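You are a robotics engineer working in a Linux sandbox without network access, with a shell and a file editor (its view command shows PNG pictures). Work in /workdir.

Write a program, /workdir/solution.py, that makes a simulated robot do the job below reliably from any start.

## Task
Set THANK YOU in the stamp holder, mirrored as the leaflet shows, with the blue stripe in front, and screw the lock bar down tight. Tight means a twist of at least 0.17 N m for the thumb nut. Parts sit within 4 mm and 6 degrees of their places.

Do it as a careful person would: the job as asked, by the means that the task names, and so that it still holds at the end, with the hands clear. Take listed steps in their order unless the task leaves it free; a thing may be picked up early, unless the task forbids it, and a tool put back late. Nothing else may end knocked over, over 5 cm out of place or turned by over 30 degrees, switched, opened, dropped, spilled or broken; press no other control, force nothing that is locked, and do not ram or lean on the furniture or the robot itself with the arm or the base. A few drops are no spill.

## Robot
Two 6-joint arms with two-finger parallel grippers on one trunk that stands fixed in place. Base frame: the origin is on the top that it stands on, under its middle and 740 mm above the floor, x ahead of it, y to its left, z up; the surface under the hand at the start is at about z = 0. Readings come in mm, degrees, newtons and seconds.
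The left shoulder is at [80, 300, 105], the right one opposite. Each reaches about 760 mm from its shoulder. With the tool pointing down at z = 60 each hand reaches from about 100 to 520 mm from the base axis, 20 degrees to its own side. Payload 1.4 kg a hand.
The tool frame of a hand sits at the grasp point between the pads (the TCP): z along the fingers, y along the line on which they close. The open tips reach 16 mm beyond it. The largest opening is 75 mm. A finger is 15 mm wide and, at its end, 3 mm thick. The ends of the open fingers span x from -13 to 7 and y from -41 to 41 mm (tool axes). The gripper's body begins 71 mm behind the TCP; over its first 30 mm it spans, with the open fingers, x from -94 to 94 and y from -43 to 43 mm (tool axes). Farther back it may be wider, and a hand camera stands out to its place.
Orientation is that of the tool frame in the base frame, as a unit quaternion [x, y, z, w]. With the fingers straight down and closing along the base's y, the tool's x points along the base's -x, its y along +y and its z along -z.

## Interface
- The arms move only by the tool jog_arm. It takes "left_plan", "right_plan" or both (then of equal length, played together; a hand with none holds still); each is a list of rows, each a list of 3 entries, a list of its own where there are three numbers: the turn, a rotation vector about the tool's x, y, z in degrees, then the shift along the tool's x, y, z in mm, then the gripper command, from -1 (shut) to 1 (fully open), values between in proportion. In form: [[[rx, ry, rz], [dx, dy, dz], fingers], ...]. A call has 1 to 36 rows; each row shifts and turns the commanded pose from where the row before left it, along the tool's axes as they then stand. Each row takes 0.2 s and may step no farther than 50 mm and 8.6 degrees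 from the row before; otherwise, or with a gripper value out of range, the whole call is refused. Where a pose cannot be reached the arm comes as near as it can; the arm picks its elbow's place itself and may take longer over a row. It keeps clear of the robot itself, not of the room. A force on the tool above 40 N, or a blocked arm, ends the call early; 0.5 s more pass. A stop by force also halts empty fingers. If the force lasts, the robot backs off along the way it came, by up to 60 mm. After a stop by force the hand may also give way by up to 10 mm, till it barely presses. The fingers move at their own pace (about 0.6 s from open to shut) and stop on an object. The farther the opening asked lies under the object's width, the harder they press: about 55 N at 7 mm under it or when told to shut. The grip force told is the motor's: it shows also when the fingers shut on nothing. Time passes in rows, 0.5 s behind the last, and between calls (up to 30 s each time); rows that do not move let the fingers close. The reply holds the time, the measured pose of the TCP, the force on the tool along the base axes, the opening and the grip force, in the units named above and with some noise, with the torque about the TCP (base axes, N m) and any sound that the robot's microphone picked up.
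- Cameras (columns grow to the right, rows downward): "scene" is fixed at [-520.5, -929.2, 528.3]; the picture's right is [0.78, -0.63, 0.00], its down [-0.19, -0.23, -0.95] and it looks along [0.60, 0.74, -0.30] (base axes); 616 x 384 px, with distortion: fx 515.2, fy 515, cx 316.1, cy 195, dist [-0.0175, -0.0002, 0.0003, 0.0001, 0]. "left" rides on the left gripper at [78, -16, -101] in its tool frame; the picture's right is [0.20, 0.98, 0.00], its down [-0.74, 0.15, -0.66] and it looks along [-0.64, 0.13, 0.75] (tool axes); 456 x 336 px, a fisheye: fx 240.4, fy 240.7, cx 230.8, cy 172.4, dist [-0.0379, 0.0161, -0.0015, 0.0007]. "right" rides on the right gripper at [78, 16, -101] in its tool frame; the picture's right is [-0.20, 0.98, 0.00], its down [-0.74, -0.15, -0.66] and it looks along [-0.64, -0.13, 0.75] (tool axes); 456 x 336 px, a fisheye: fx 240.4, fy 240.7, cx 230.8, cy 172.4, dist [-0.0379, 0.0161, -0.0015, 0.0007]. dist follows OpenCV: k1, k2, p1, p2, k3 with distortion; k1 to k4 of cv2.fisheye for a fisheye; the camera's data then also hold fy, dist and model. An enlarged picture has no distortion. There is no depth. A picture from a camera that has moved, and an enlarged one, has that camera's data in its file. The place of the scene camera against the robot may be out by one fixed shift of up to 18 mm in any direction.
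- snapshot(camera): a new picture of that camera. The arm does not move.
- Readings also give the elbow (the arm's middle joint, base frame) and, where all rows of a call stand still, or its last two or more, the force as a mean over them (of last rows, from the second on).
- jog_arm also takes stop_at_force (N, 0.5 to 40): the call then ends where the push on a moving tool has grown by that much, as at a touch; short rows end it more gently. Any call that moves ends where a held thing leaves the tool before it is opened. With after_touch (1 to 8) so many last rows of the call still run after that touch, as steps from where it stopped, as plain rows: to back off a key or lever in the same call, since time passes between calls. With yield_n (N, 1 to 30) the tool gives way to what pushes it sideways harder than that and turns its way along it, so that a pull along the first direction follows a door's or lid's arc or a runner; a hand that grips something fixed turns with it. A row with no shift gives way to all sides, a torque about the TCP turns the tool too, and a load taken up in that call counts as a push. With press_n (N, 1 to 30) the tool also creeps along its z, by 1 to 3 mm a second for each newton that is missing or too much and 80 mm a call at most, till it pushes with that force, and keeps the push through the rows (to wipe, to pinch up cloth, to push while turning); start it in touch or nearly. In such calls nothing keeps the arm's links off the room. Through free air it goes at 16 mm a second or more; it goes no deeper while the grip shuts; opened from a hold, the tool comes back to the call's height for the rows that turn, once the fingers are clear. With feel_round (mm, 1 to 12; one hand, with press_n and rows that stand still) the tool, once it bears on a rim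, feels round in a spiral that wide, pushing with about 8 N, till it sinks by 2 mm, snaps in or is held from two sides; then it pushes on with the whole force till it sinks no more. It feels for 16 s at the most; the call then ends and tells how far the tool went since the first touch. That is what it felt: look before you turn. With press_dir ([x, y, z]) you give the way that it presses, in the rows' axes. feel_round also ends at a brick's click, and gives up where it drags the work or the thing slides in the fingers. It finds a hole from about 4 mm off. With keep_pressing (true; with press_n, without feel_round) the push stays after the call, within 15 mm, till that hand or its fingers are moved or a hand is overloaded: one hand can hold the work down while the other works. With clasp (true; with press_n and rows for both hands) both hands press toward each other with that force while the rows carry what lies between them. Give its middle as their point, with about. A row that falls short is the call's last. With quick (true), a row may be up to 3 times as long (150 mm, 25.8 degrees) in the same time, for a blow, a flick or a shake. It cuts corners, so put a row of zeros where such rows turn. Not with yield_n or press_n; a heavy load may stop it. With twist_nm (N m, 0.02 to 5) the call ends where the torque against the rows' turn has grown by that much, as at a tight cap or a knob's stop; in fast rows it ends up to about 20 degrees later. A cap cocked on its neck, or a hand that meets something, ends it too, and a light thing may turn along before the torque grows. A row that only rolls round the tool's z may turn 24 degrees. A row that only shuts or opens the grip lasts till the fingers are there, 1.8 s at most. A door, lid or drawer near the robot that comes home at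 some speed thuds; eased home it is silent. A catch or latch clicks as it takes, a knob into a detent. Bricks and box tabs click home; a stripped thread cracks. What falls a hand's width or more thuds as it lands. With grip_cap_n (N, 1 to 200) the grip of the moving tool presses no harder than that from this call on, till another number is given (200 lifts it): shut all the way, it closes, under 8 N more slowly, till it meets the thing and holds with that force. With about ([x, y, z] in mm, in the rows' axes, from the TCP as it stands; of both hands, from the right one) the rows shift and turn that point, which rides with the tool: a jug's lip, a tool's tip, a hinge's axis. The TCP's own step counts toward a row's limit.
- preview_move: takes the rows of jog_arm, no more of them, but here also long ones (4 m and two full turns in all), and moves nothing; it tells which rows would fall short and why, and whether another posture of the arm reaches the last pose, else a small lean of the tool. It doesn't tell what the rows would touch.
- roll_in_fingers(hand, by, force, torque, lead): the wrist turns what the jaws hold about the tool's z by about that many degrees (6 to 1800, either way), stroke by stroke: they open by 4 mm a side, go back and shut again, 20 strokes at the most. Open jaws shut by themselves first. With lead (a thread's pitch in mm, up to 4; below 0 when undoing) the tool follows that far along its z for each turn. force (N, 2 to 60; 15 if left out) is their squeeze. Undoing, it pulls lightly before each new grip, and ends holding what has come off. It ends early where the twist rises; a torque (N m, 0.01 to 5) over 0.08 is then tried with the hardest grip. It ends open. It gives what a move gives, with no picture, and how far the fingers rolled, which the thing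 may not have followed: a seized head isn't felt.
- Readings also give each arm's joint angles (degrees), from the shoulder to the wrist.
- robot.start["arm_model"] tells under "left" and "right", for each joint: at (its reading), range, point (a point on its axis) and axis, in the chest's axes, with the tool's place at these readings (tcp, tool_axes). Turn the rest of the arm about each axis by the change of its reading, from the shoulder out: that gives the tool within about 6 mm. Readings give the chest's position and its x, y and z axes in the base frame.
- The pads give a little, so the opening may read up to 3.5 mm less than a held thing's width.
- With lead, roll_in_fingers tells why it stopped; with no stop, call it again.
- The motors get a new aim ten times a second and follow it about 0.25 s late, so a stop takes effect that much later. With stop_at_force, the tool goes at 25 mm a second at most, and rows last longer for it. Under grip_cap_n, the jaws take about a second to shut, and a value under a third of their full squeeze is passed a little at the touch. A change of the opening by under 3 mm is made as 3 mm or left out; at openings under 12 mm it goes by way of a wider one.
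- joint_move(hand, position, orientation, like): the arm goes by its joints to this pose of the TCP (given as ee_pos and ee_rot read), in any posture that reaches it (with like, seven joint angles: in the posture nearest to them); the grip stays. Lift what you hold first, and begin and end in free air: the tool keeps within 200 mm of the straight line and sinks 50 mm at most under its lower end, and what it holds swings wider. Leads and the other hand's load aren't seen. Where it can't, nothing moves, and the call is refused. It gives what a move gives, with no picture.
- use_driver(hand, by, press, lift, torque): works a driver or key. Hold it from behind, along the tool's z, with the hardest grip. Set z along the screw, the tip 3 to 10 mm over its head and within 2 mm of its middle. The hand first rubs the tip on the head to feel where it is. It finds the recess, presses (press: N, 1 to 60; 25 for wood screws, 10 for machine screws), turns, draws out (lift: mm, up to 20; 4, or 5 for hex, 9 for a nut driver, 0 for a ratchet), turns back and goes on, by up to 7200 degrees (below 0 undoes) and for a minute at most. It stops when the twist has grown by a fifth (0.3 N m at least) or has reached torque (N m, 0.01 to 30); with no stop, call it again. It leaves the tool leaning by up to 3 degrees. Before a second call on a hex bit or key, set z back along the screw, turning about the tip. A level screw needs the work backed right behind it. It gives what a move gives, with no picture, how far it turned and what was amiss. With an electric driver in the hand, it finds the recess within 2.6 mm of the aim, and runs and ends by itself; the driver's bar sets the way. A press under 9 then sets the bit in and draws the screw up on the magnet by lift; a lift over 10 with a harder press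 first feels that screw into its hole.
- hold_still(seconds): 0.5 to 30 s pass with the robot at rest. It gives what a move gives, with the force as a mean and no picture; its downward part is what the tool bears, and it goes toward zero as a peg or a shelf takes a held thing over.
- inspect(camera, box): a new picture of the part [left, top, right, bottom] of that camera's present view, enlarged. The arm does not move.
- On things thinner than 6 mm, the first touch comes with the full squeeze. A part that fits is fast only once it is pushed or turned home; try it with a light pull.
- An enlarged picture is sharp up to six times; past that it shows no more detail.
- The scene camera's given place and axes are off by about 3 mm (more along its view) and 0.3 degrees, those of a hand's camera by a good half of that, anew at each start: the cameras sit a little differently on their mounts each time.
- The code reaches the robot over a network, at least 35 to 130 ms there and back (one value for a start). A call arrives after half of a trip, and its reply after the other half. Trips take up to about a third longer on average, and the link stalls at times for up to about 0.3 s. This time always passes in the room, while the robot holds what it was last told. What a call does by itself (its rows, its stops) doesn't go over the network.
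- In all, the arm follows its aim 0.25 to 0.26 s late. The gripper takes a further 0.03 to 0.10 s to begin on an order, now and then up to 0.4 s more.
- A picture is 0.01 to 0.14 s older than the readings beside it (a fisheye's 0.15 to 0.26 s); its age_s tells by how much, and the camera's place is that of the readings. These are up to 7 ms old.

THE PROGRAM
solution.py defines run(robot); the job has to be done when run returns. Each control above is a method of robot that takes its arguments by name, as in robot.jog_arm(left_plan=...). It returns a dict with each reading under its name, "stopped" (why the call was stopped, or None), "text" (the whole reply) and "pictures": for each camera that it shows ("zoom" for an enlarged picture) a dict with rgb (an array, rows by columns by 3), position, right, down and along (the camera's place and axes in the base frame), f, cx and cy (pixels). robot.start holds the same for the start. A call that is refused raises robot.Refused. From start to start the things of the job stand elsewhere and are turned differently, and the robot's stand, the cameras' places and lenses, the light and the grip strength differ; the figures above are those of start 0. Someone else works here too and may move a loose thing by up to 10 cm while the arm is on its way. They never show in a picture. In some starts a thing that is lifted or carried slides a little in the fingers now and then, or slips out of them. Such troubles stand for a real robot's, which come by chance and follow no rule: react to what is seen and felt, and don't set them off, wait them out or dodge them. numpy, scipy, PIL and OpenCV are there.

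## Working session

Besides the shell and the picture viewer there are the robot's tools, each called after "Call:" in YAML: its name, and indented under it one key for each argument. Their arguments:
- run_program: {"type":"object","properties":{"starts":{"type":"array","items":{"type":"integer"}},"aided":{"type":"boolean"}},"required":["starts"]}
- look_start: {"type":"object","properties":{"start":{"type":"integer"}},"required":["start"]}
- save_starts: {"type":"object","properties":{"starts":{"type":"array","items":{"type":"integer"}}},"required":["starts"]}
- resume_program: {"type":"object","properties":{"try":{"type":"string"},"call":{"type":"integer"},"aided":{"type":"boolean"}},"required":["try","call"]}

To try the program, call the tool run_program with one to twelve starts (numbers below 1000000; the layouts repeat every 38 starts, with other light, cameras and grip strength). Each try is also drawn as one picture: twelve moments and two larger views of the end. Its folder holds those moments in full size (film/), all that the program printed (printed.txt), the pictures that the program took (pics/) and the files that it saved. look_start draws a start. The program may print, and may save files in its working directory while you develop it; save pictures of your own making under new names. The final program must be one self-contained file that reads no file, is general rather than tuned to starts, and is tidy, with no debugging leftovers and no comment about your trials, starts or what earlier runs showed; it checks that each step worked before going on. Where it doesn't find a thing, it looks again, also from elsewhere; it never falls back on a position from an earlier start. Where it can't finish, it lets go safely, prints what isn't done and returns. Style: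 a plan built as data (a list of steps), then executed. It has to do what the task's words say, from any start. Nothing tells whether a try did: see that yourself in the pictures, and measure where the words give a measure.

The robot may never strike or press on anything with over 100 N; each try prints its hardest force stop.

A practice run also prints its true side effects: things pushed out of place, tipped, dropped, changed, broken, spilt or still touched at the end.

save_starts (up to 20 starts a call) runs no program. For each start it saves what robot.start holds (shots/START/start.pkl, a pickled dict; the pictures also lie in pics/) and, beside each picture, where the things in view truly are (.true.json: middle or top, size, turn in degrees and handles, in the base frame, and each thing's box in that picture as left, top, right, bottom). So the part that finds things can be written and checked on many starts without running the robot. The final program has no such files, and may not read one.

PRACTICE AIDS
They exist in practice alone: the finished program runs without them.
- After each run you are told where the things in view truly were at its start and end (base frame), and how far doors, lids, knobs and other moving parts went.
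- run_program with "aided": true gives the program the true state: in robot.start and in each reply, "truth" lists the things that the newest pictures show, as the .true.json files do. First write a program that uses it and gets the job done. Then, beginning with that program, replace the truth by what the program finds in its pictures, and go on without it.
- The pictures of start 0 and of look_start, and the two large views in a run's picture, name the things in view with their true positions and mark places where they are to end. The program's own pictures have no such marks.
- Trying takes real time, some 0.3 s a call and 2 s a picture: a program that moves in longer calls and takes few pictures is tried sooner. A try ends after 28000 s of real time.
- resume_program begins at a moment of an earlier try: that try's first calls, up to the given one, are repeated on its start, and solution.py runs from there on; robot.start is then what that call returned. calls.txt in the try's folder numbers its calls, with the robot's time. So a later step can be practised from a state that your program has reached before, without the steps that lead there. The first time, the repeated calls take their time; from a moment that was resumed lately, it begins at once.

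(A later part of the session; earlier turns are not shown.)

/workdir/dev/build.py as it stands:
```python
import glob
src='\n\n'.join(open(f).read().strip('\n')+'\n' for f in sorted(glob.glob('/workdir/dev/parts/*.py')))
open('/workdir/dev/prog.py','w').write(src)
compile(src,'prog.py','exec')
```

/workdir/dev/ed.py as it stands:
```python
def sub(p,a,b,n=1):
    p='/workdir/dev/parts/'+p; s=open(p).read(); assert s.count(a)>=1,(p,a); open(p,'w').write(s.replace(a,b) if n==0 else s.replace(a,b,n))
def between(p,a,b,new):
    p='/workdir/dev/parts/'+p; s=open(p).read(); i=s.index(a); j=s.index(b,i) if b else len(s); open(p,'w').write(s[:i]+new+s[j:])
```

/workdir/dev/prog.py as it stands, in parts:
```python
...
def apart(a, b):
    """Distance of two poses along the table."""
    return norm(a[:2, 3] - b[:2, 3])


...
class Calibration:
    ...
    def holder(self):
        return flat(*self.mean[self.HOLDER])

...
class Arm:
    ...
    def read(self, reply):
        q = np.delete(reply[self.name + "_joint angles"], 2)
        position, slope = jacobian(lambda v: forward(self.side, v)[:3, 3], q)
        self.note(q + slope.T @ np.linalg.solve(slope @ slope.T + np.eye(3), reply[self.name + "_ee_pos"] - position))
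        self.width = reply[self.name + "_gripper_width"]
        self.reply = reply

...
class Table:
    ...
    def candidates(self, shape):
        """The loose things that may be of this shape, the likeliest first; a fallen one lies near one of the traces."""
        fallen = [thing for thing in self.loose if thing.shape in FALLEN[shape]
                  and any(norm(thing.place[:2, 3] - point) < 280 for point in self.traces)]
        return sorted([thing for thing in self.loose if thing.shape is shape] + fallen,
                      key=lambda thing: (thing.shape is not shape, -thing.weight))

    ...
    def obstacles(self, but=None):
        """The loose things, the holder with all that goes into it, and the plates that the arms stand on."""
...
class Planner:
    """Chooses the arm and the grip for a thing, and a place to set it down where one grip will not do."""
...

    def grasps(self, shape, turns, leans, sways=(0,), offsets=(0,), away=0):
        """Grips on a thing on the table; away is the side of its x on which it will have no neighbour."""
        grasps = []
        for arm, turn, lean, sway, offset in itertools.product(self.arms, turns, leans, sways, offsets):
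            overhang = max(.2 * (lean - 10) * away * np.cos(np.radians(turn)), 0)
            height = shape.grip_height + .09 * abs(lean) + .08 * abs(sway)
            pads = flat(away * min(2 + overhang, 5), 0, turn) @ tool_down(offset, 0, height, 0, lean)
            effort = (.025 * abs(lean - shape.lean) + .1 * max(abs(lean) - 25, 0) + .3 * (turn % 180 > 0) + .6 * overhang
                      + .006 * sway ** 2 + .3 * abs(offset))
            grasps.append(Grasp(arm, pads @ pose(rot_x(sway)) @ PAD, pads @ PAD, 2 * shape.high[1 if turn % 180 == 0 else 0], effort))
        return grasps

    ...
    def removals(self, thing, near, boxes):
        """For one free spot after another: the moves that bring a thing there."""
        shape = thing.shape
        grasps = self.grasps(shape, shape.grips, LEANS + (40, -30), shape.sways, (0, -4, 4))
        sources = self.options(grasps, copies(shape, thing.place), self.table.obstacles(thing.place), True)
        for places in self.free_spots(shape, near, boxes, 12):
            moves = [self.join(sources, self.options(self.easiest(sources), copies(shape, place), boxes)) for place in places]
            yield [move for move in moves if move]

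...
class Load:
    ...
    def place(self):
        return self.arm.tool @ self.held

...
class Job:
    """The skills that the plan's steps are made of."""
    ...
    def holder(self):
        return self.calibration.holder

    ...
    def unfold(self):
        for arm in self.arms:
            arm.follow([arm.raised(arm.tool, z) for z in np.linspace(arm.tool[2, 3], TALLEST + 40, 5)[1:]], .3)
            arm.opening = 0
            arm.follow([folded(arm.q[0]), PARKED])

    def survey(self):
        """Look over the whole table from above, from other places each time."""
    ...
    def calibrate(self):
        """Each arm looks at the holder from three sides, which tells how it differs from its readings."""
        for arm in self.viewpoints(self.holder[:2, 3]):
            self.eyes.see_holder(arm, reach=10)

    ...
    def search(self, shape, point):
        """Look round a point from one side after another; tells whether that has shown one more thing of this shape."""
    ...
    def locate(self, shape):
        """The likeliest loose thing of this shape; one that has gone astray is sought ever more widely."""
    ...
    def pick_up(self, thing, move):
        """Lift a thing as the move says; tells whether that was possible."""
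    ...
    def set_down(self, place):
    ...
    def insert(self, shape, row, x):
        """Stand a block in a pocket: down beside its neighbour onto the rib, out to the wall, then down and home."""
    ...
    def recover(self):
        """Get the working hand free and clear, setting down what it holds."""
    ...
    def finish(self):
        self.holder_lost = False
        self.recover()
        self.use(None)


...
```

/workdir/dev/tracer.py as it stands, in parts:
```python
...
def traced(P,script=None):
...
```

```bash
cd /workdir; python - <<'E'
import sys; sys.path.insert(0,'dev')
from ed import *
sub('75_plan.py','''    def grasps(self, shape, turns, leans, sways=(0,), offsets=(0,), away=0):
        """Grips on a thing on the table; away is the side of its x on which it will have no neighbour."""
        grasps = []
''','''    def grasps(self, shape, turns, leans, sways=(0,), offsets=(0,), away=0, deep=False):
        """Grips on a thing on the table; away is the side of its x on which it will have no neighbour.

        A deep grip has the fingertips just above the table: surer on a low thing, but too low for the holder.
        """
        grasps = []
''')
sub('75_plan.py','''            height = shape.grip_height + .09''','''            height = (7.5 if deep else shape.grip_height) + .09''')
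sub('75_plan.py','''shape.sways, (0, -4, 4))
''','''shape.sways, (0, -4, 4), deep=shape.high[2] < 15)
''')
E
python dev/build.py; cp dev/prog.py dev/versions/v056.py
cat > dev/x_deep.py <<'E'
"""dev: after the calibration, both nuts and the bar are moved about with steep deep grips; then the job goes on (only in FULL)"""
import numpy as np,os,re,itertools
import prog as P
FULL=(176,128)
def script(R):
    start=int(re.search(r'start(\d+)',os.getcwd())[1])
    if start in FULL: return P.run(R)
    job=P.Job(R); job.unfold(); job.survey(); job.calibrate()
    grasps=P.Planner.grasps
    for lean,shape in itertools.product((40,-30,30,40),(P.NUT,P.NUT,P.BAR)):
        P.Planner.grasps=lambda s,sh,t,l,*a,**k:grasps(s,sh,t,(lean,),*a,**k)
        try:
            things=job.table.candidates(shape); thing=max(things,key=lambda t:t.place[0,3]) if lean==40 and shape is P.BAR else things[0]
            if shape is P.NUT and len(things)>1 and getattr(job,'last',None) is not None: thing=max(things[:2],key=lambda t:P.apart(t.place,job.last))
            far=np.array([470,np.sign(thing.place[1,3])*190])
            moves=next(filter(None,job.planner.removals(thing,far,job.table.obstacles(thing.place))),None)
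            if not moves: print('NOMOVE',shape.name,lean); continue
            move=min(moves,key=lambda m:m.effort); job.last=move.target
            print('TRY',shape.name,lean,thing.place[:2,3],move.target[:2,3])
            if job.pick_up(thing,move): job.set_down(move.target); print('OK',shape.name,lean)
        except P.Trouble as t:
            print('FAILED',shape.name,lean,t); P.Planner.grasps=grasps; job.recover(); job.locate(shape)
    P.Planner.grasps=grasps; job.finish(); print('done')
E
cat > solution.py <<'E'
import sys; sys.path.insert(0,'/workdir/dev')
import prog, tracer, x_deep
run=tracer.traced(prog,x_deep.script)
E
```

```text
(no output)
```

Call:
run_program:
  starts: [176,138,170,166,110]
  aided: true

```text
start 176: the program ran to its end; ended at 1856 s after 941 calls; force stops 0; side effects: none; picture: runs/056_start176/film.png
truly, at the start (base frame, mm): stamp holder middle [357.0, 35.0, 21.0], turned -87.0 degrees; letter t block middle [367.0, -113.0, 17.0], turned -164.0 degrees; letter h block middle [254.0, -150.0, 17.0], turned -74.0 degrees; letter a block middle [225.0, -315.0, 17.0], turned -55.0 degrees; letter n block middle [323.0, -167.0, 17.0], turned 51.0 degrees; letter k block middle [215.0, -105.0, 17.0], turned 89.0 degrees; heart block middle [200.0, 223.0, 17.0], turned -91.0 degrees; letter y block middle [277.0, -95.0, 17.0], turned 24.0 degrees; letter o block middle [450.0, -122.0, 17.0], turned -172.0 degrees; letter u block middle [249.0, 43.0, 17.0], turned -35.0 degrees; heart block middle [180.0, 73.0, 17.0], turned -155.0 degrees; lock bar middle [452.0, 13.0, 6.0], turned -92.0 degrees; thumb nut middle [108.0, -112.0, 7.0], turned -179.0 degrees; thumb nut middle [513.0, -218.0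, 7.0], turned 116.0 degrees; lantern post middle [435.0, -383.0, 80.0], turned 90.0 degrees; letter v block middle [325.0, 265.0, 17.0], turned -89.0 degrees
truly, at the end (base frame, mm): stamp holder middle [357.0, 35.0, 21.0], turned -87.0 degrees; letter t block middle [384.0, -4.0, 29.0], turned -87.0 degrees; letter h block middle [383.0, 16.0, 29.0], turned -87.0 degrees; letter a block middle [382.0, 36.0, 29.0], turned -88.0 degrees; letter n block middle [381.0, 56.0, 29.0], turned 93.0 degrees; letter k block middle [380.0, 76.0, 29.0], turned -87.0 degrees; heart block middle [337.0, 75.0, 29.0], turned -87.0 degrees; letter y block middle [340.0, 14.0, 29.0], turned -87.0 degrees; letter o block middle [339.0, 34.0, 29.0], turned -87.0 degrees; letter u block middle [338.0, 54.0, 29.0], turned -87.0 degrees; heart block middle [341.0, -6.0, 29.0], turned -87.0 degrees; lock bar middle [361.0, 35.0, 24.0], turned -87.0 degrees; thumb nut middle [364.0, -35.0, 36.0], turned 104.0 degrees; thumb nut middle [357.0, 105.0, 36.0], turned 163.0 degrees; pink mailer middle [112.0, 690.0, 2.0], turned -90.0 degrees; pink mailer back wall middle [203.0, 690.0, 2.0], turned to -0.0 degrees (shut 90.0, open 0.0)
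truly, parts that move: pink mailer back wall turns from 90 (shut) to 0 (open) degrees: -0 at the start, -0 to -0 on the way, -0 at the end; pink mailer right back ear turns from 90 (shut) to 0 (open) degrees: 0 at the start, 0 to 0 on the way, 0 at the end; pink mailer right outer wall turns from 90 (shut) to 0 (open) degrees: -0 at the start, -0 to -0 on the way, -0 at the end; pink mailer right lid wing turns from 90 (shut) to 0 (open) degrees: 0 at the start, 0 to 0 on the way, 0 at the end
THANK YOU is set and the lock bar is tight.

start 138: the program ran to its end; ended at 657 s after 431 calls; force stops 0; side effects: none; picture: runs/056_start138/film.png
truly, at the start (base frame, mm): stamp holder middle [357.0, 35.0, 21.0], turned -87.0 degrees; letter t block middle [367.0, -113.0, 17.0], turned -164.0 degrees; letter h block middle [254.0, -150.0, 17.0], turned -74.0 degrees; letter a block middle [225.0, -315.0, 17.0], turned -55.0 degrees; letter n block middle [323.0, -167.0, 17.0], turned 51.0 degrees; letter k block middle [215.0, -105.0, 17.0], turned 89.0 degrees; heart block middle [200.0, 223.0, 17.0], turned -91.0 degrees; letter y block middle [277.0, -95.0, 17.0], turned 24.0 degrees; letter o block middle [450.0, -122.0, 17.0], turned -172.0 degrees; letter u block middle [249.0, 43.0, 17.0], turned -35.0 degrees; heart block middle [180.0, 73.0, 17.0], turned -155.0 degrees; lock bar middle [452.0, 13.0, 6.0], turned -92.0 degrees; thumb nut middle [108.0, -112.0, 7.0], turned -179.0 degrees; thumb nut middle [513.0, -218.0, 7.0], turned 116.0 degrees; lantern post middle [435.0, -383.0, 80.0], turned 90.0 degrees; letter v block middle [325.0, 265.0, 17.0], turned -89.0 degrees
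truly, at the end (base frame, mm): stamp holder middle [357.0, 35.0, 21.0], turned -87.0 degrees; letter t block middle [367.0, -113.0, 17.0], turned -164.0 degrees; letter h block middle [254.0, -150.0, 17.0], turned -74.0 degrees; letter a block middle [225.0, -315.0, 17.0], turned -55.0 degrees; letter n block middle [323.0, -167.0, 17.0], turned 51.0 degrees; letter k block middle [215.0, -105.0, 17.0], turned 89.0 degrees; heart block middle [200.0, 223.0, 17.0], turned -91.0 degrees; letter y block middle [277.0, -95.0, 17.0], turned 24.0 degrees; letter o block middle [450.0, -119.0, 17.0], turned -175.0 degrees; letter u block middle [249.0, 43.0, 17.0], turned -35.0 degrees; heart block middle [180.0, 73.0, 17.0], turned -155.0 degrees; lock bar middle [380.0, 202.0, 6.0], turned 30.0 degrees; thumb nut middle [380.0, -200.0, 7.0], turned 119.0 degrees; thumb nut middle [407.0, -248.0, 7.0], turned 114.0 degrees; pink mailer middle [112.0, 690.0, 2.0], turned -90.0 degrees; pink mailer back wall middle [203.0, 690.0, 2.0], turned to -0.0 degrees (shut 90.0, open 0.0)
truly, parts that move: pink mailer back wall turns from 90 (shut) to 0 (open) degrees: -0 at the start, -0 to -0 on the way, -0 at the end; pink mailer right back ear turns from 90 (shut) to 0 (open) degrees: 0 at the start, 0 to 0 on the way, 0 at the end; pink mailer right outer wall turns from 90 (shut) to 0 (open) degrees: -0 at the start, -0 to -0 on the way, -0 at the end; pink mailer right lid wing turns from 90 (shut) to 0 (open) degrees: 0 at the start, 0 to 0 on the way, 0 at the end
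done

start 170: the program ran to its end; ended at 617 s after 403 calls; force stops 0; side effects: none; picture: runs/056_start170/film.png
truly, at the start (base frame, mm): stamp holder middle [315.0, 69.0, 21.0], turned 89.0 degrees; letter t block middle [333.0, -101.0, 17.0], turned 122.0 degrees; letter h block middle [134.0, 294.0, 17.0], turned 32.0 degrees; letter a block middle [147.0, 76.0, 17.0], turned 60.0 degrees; letter n block middle [270.0, 199.0, 17.0], turned 26.0 degrees; letter k block middle [260.0, 320.0, 17.0], turned -111.0 degrees; heart block middle [202.0, 111.0, 17.0], turned 153.0 degrees; letter y block middle [281.0, -72.0, 17.0], turned -81.0 degrees; letter o block middle [379.0, -213.0, 17.0], turned -141.0 degrees; letter u block middle [245.0, -132.0, 17.0], turned -113.0 degrees; heart block middle [169.0, 196.0, 17.0], turned 34.0 degrees; lock bar middle [440.0, -50.0, 6.0], turned -114.0 degrees; thumb nut middle [450.0, -191.0, 7.0], turned 158.0 degrees; thumb nut middle [556.0, -183.0, 7.0], turned 4.0 degrees; lantern post middle [435.0, -383.0, 80.0], turned 90.0 degrees; letter v block middle [325.0, 265.0, 17.0], turned -89.0 degrees
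truly, at the end (base frame, mm): stamp holder middle [315.0, 69.0, 21.0], turned 89.0 degrees; letter t block middle [333.0, -101.0, 17.0], turned 122.0 degrees; letter h block middle [134.0, 294.0, 17.0], turned 32.0 degrees; letter a block middle [147.0, 76.0, 17.0], turned 60.0 degrees; letter n block middle [270.0, 199.0, 17.0], turned 26.0 degrees; letter k block middle [260.0, 320.0, 17.0], turned -111.0 degrees; heart block middle [202.0, 111.0, 17.0], turned 153.0 degrees; letter y block middle [281.0, -72.0, 17.0], turned -81.0 degrees; letter o block middle [372.0, -247.0, 17.0], turned -126.0 degrees; letter u block middle [245.0, -132.0, 17.0], turned -113.0 degrees; heart block middle [169.0, 196.0, 17.0], turned 34.0 degrees; lock bar middle [412.0, -268.0, 6.0], turned -150.0 degrees; thumb nut middle [375.0, -222.0, 7.0], turned 104.0 degrees; thumb nut middle [384.0, -169.0, 7.0], turned 157.0 degrees; pink mailer middle [112.0, 690.0, 2.0], turned -90.0 degrees; pink mailer back wall middle [203.0, 690.0, 2.0], turned to -0.0 degrees (shut 90.0, open 0.0)
truly, parts that move: pink mailer back wall turns from 90 (shut) to 0 (open) degrees: -0 at the start, -0 to -0 on the way, -0 at the end; pink mailer right back ear turns from 90 (shut) to 0 (open) degrees: 0 at the start, 0 to 0 on the way, 0 at the end; pink mailer right outer wall turns from 90 (shut) to 0 (open) degrees: -0 at the start, -0 to -0 on the way, -0 at the end; pink mailer right lid wing turns from 90 (shut) to 0 (open) degrees: 0 at the start, 0 to 0 on the way, 0 at the end
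done

start 166: the program ran to its end; ended at 723 s after 463 calls; force stops 0; side effects: none; picture: runs/056_start166/film.png
truly, at the start (base frame, mm): stamp holder middle [236.0, 10.0, 21.0], turned -90.0 degrees; letter t block middle [267.0, -121.0, 17.0], turned -160.0 degrees; letter h block middle [126.0, 139.0, 17.0], turned -150.0 degrees; letter a block middle [290.0, -169.0, 17.0], turned 106.0 degrees; letter n block middle [278.0, 248.0, 17.0], turned 66.0 degrees; letter k block middle [235.0, 308.0, 17.0], turned -176.0 degrees; heart block middle [381.0, 227.0, 17.0], turned -96.0 degrees; letter y block middle [389.0, -161.0, 17.0], turned -135.0 degrees; letter o block middle [83.0, -77.0, 17.0], turned -123.0 degrees; letter u block middle [179.0, 163.0, 17.0], turned 0.0 degrees; heart block middle [172.0, -168.0, 17.0], turned -123.0 degrees; lock bar middle [355.0, -20.0, 6.0], turned -81.0 degrees; thumb nut middle [381.0, 108.0, 7.0], turned 144.0 degrees; thumb nut middle [206.0, -115.0, 7.0], turned 63.0 degrees; lantern post middle [335.0, -383.0, 80.0], turned 90.0 degrees; lantern post middle [335.0, -431.0, 80.0], turned 90.0 degrees
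truly, at the end (base frame, mm): stamp holder middle [236.0, 10.0, 21.0], turned -90.0 degrees; letter t block middle [267.0, -121.0, 17.0], turned -160.0 degrees; letter h block middle [126.0, 139.0, 17.0], turned -150.0 degrees; letter a block middle [290.0, -169.0, 17.0], turned 106.0 degrees; letter n block middle [278.0, 248.0, 17.0], turned 66.0 degrees; letter k block middle [235.0, 308.0, 17.0], turned -176.0 degrees; heart block middle [381.0, 227.0, 17.0], turned -96.0 degrees; letter y block middle [389.0, -161.0, 17.0], turned -135.0 degrees; letter o block middle [83.0, -77.0, 17.0], turned -123.0 degrees; letter u block middle [179.0, 163.0, 17.0], turned 0.0 degrees; heart block middle [172.0, -168.0, 17.0], turned -123.0 degrees; lock bar middle [415.0, -272.0, 6.0], turned 150.0 degrees; thumb nut middle [393.0, 175.0, 7.0], turned 112.0 degrees; thumb nut middle [418.0, -222.0, 7.0], turned -29.0 degrees; pink mailer back wall middle [103.0, 690.0, 2.0], turned to -0.0 degrees (shut 90.0, open 0.0); pink mailer lid middle [191.0, 690.0, 2.0], turned to -0.0 degrees (shut 90.0, open 0.0)
truly, parts that move: pink mailer back wall turns from 90 (shut) to 0 (open) degrees: -0 at the start, -0 to -0 on the way, -0 at the end; pink mailer lid turns from 90 (shut) to 0 (open) degrees: -0 at the start, -0 to -0 on the way, -0 at the end; pink mailer right lid wing turns from 90 (shut) to 0 (open) degrees: 0 at the start, 0 to 0 on the way, 0 at the end; pink mailer tuck flap turns from 90 (shut) to 0 (open) degrees: -0 at the start, -0 to -0 on the way, -0 at the end
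done

start 110: the program ran to its end; ended at 590 s after 397 calls; force stops 0; side effects: none; picture: runs/056_start110/film.png
truly, at the start (base frame, mm): stamp holder middle [274.0, -11.0, 21.0], turned -164.0 degrees; letter t block middle [56.0, 176.0, 17.0], turned 14.0 degrees; letter h block middle [367.0, 292.0, 17.0], turned -40.0 degrees; letter a block middle [198.0, 107.0, 17.0], turned -103.0 degrees; letter n block middle [183.0, 159.0, 17.0], turned 180.0 degrees; letter k block middle [296.0, 206.0, 17.0], turned 15.0 degrees; heart block middle [1.0, 162.0, 17.0], turned -149.0 degrees; letter y block middle [312.0, 113.0, 17.0], turned -4.0 degrees; letter o block middle [387.0, -249.0, 17.0], turned -10.0 degrees; letter u block middle [337.0, 160.0, 17.0], turned -172.0 degrees; heart block middle [254.0, 260.0, 17.0], turned -137.0 degrees; lock bar middle [406.0, 79.0, 6.0], turned -89.0 degrees; thumb nut middle [151.0, 116.0, 7.0], turned -84.0 degrees; thumb nut middle [242.0, 128.0, 7.0], turned 92.0 degrees; lantern post middle [385.0, -333.0, 80.0], turned 90.0 degrees; letter e block middle [275.0, -195.0, 17.0], turned -87.0 degrees
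truly, at the end (base frame, mm): stamp holder middle [274.0, -11.0, 21.0], turned -164.0 degrees; letter t block middle [56.0, 176.0, 17.0], turned 14.0 degrees; letter h block middle [367.0, 292.0, 17.0], turned -40.0 degrees; letter a block middle [198.0, 107.0, 17.0], turned -103.0 degrees; letter n block middle [183.0, 159.0, 17.0], turned 180.0 degrees; letter k block middle [296.0, 206.0, 17.0], turned 15.0 degrees; heart block middle [1.0, 162.0, 17.0], turned -149.0 degrees; letter y block middle [312.0, 113.0, 17.0], turned -4.0 degrees; letter o block middle [387.0, -249.0, 17.0], turned -10.0 degrees; letter u block middle [337.0, 160.0, 17.0], turned -172.0 degrees; heart block middle [254.0, 260.0, 17.0], turned -137.0 degrees; lock bar middle [417.0, 245.0, 6.0], turned 0.0 degrees; thumb nut middle [398.0, 190.0, 7.0], turned -42.0 degrees; thumb nut middle [229.0, 200.0, 7.0], turned 94.0 degrees; pink mailer right back ear middle [151.0, 624.0, 2.0], turned to 0.0 degrees (shut 90.0, open 0.0); pink mailer back wall middle [153.0, 740.0, 2.0], turned to -0.0 degrees (shut 90.0, open 0.0)
truly, parts that move: pink mailer right back ear turns from 90 (shut) to 0 (open) degrees: 0 at the start, 0 to 0 on the way, 0 at the end; pink mailer right outer wall turns from 90 (shut) to 0 (open) degrees: -0 at the start, -0 to -0 on the way, -0 at the end; pink mailer right lid wing turns from 90 (shut) to 0 (open) degrees: 0 at the start, 0 to 0 on the way, 0 at the end; pink mailer back wall turns from 90 (shut) to 0 (open) degrees: -0 at the start, -0 to -0 on the way, -0 at the end
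done
```

```bash
cd /workdir; for s in 138 170 166 110; do echo "## $s"; grep -E "^(OK|FAILED|NOMOVE|BUG)|stopped" runs/056_start$s/out.txt | cut -c1-70 | tr '\n' ';'; echo; done; sed -n '/===== put the left nut/,/===== tigh/p' runs/056_start176/out.txt | cut -c1-130 | head -11; grep -E "^TRY|^OK|^FAILED|set down|at table" runs/056_start170/out.txt | cut -c1-110 | head -50
```

```text
## 138
OK nut 40;OK nut 40;OK bar 40;OK nut -30;NOMOVE bar -30;FAILED nut 30 its place on the table is taken;OK nut 30;OK bar 30;OK nut 40;OK nut 40;OK bar 40;
## 170
OK nut 40;OK nut 40;OK bar 40;OK nut -30;NOMOVE bar -30;OK nut 30;   #307 jog_arm: stopped in row 8 (right hand): the held thing left th;FAILED nut 30 stopped in row 8 (right hand): the held thing left the t;OK bar 30;OK nut 40;OK bar 40;
## 166
OK nut 40;OK nut 40;OK bar 40;OK nut -30;OK nut -30;NOMOVE bar -30;OK nut 30;OK nut 30;OK bar 30;OK nut 40;OK nut 40;OK bar 40;
## 110
OK nut 40;OK bar 40;OK nut -30;OK nut -30;OK bar -30;OK nut 30;OK nut 30;OK bar 30;OK nut 40;   #387 jog_arm: stopped in row 9 (left hand): the held thing left the;FAILED nut 40 stopped in row 9 (left hand): the held thing left the to;NOMOVE bar 40;
 638 1111 ===== put the left nut on
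 638 1111 move nut right turn 180 lean 30 sway 0 (518 -218 -150) -> (361 104 -87) effort 13.0 last
 645 1124   slid [ 0.3 -0.1  0.4 -1.4 -1.3 -4.1]
 646 1124   measure 0.76 1.00 s0.4 [-0.2 -0.6  0.3  1.1 -0.4  0.6]
 646 1124   at table [ 516.9 -220.7    0. ] [[513.0, -218.0, 7.0]]
 650 1136   GRIP w23.5 tool [ 510.7 -224.    23. ] dir [ 4.3  2.5 -8.7] f [-0.3  0.6 -0.4]
 650 1136  took w23.5 [-0.2  0.   0.  -0.6 -0.  -1. ]
 652 1139   load 0.77 0.77 s0.0 [ 0.1 -0.2 -0.  -0.2 -0.5  0. ] [ 0.  -0.   0.  -0.1 -0.5  0.1]
 658 1148   load 0.79 0.76 s0.0 [ 0.1 -0.2 -0.  -0.5  0.1 -0.3] [ 0.  -0.  -0.  -0.1 -0.5  0. ]
 659 1148   holder 0.53 0.25 s0.8 [-0.   0.1 -0.  -0.2 -1.2  0.1] 
 660 1148   part Stud 0.77 1.00 s0.8 [-0.1 -0.1  0.   1.1 -0.2  1.8] True TRUE nut[69 -0 42 y-153 t0] nut[-79 -0 72 y-94 t1]
TRY nut 40 [ 450.3 -196.2] [ 385. -175.]
 162  176   at table [ 449.4 -195.2    0. ] [[450.0, -191.0, 7.0]]
 178  211  set down (385 -175 90) tilt 0
OK nut 40
TRY nut 40 [ 557.6 -188.3] [ 410. -250.]
 185  220   at table [ 557. -191.    0.] [[556.0, -183.0, 7.0]]
 201  254  set down (410 -250 -60) tilt 0
OK nut 40
TRY bar 40 [445.2 -57.1] [ 410. -300.]
 208  265   at table [440.7 -56.2   0. ] [[440.0, -50.0, 6.0]]
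 211  268   at table [440.5 -55.7   0. ] [[440.0, -50.0, 6.0]]
 229  305  set down (410 -300 0) tilt 0
OK bar 40
TRY nut -30 [ 387.  -173.5] [ 385. -175.]
 239  328   at table [ 386.4 -170.     0. ] [[386.0, -168.0, 7.0]]
 241  330   at table [ 386.7 -170.4    0. ] [[386.0, -168.0, 7.0]]
 258  362  set down (385 -175 180) tilt 0
OK nut -30
TRY nut -30 [ 410.7 -244. ] [ 410. -250.]
TRY nut 30 [ 384.9 -180. ] [ 385. -175.]
 278  400   at table [ 387.3 -182.1    0. ] [[385.0, -175.0, 7.0]]
 296  442  set down (385 -175 120) tilt 0
OK nut 30
TRY nut 30 [ 385.1 -175.7] [ 385. -175.]
 303  449   at table [ 386.7 -177.6    0. ] [[386.0, -171.0, 7.0]]
FAILED nut 30 stopped in row 8 (right hand): the held thing left the tool; the commanded pose is now the measu
TRY bar 30 [ 410.3 -299.6] [ 410. -300.]
 325  480   at table [ 410.5 -300.4    0. ] [[412.0, -293.0, 6.0]]
 327  483   at table [ 411.1 -300.9    0. ] [[412.0, -293.0, 6.0]]
 343  511  set down (410 -300 0) tilt 0
OK bar 30
TRY nut 40 [ 374.6 -227.3] [ 385. -175.]
TRY nut 40 [ 411.1 -250.8] [ 385. -175.]
 355  530   at table [ 409.3 -249.8    0. ] [[410.0, -244.0, 7.0]]
 357  532   at table [ 409.3 -249.8    0. ] [[410.0, -244.0, 7.0]]
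 372  563  set down (385 -175 -60) tilt 0
OK nut 40
TRY bar 40 [ 410.3 -298.6] [ 410. -275.]
 378  571   at table [ 409. -299.    0.] [[412.0, -293.0, 6.0]]
 380  573   at table [ 409.6 -298.8    0. ] [[412.0, -293.0, 6.0]]
 396  603  set down (410 -275 30) tilt 0
OK bar 40
```

```bash
cd /workdir && cp dev/prog.py solution.py && diff dev/prog.py dev/versions/v056.py && echo same && python -c "import ast;ast.parse(open('solution.py').read())" && wc -l solution.py
```

```text
same
2576 solution.py
```

```bash
cd /workdir && cp dev/prog.py dev/versions/v057.py
```

```text
(no output)
```

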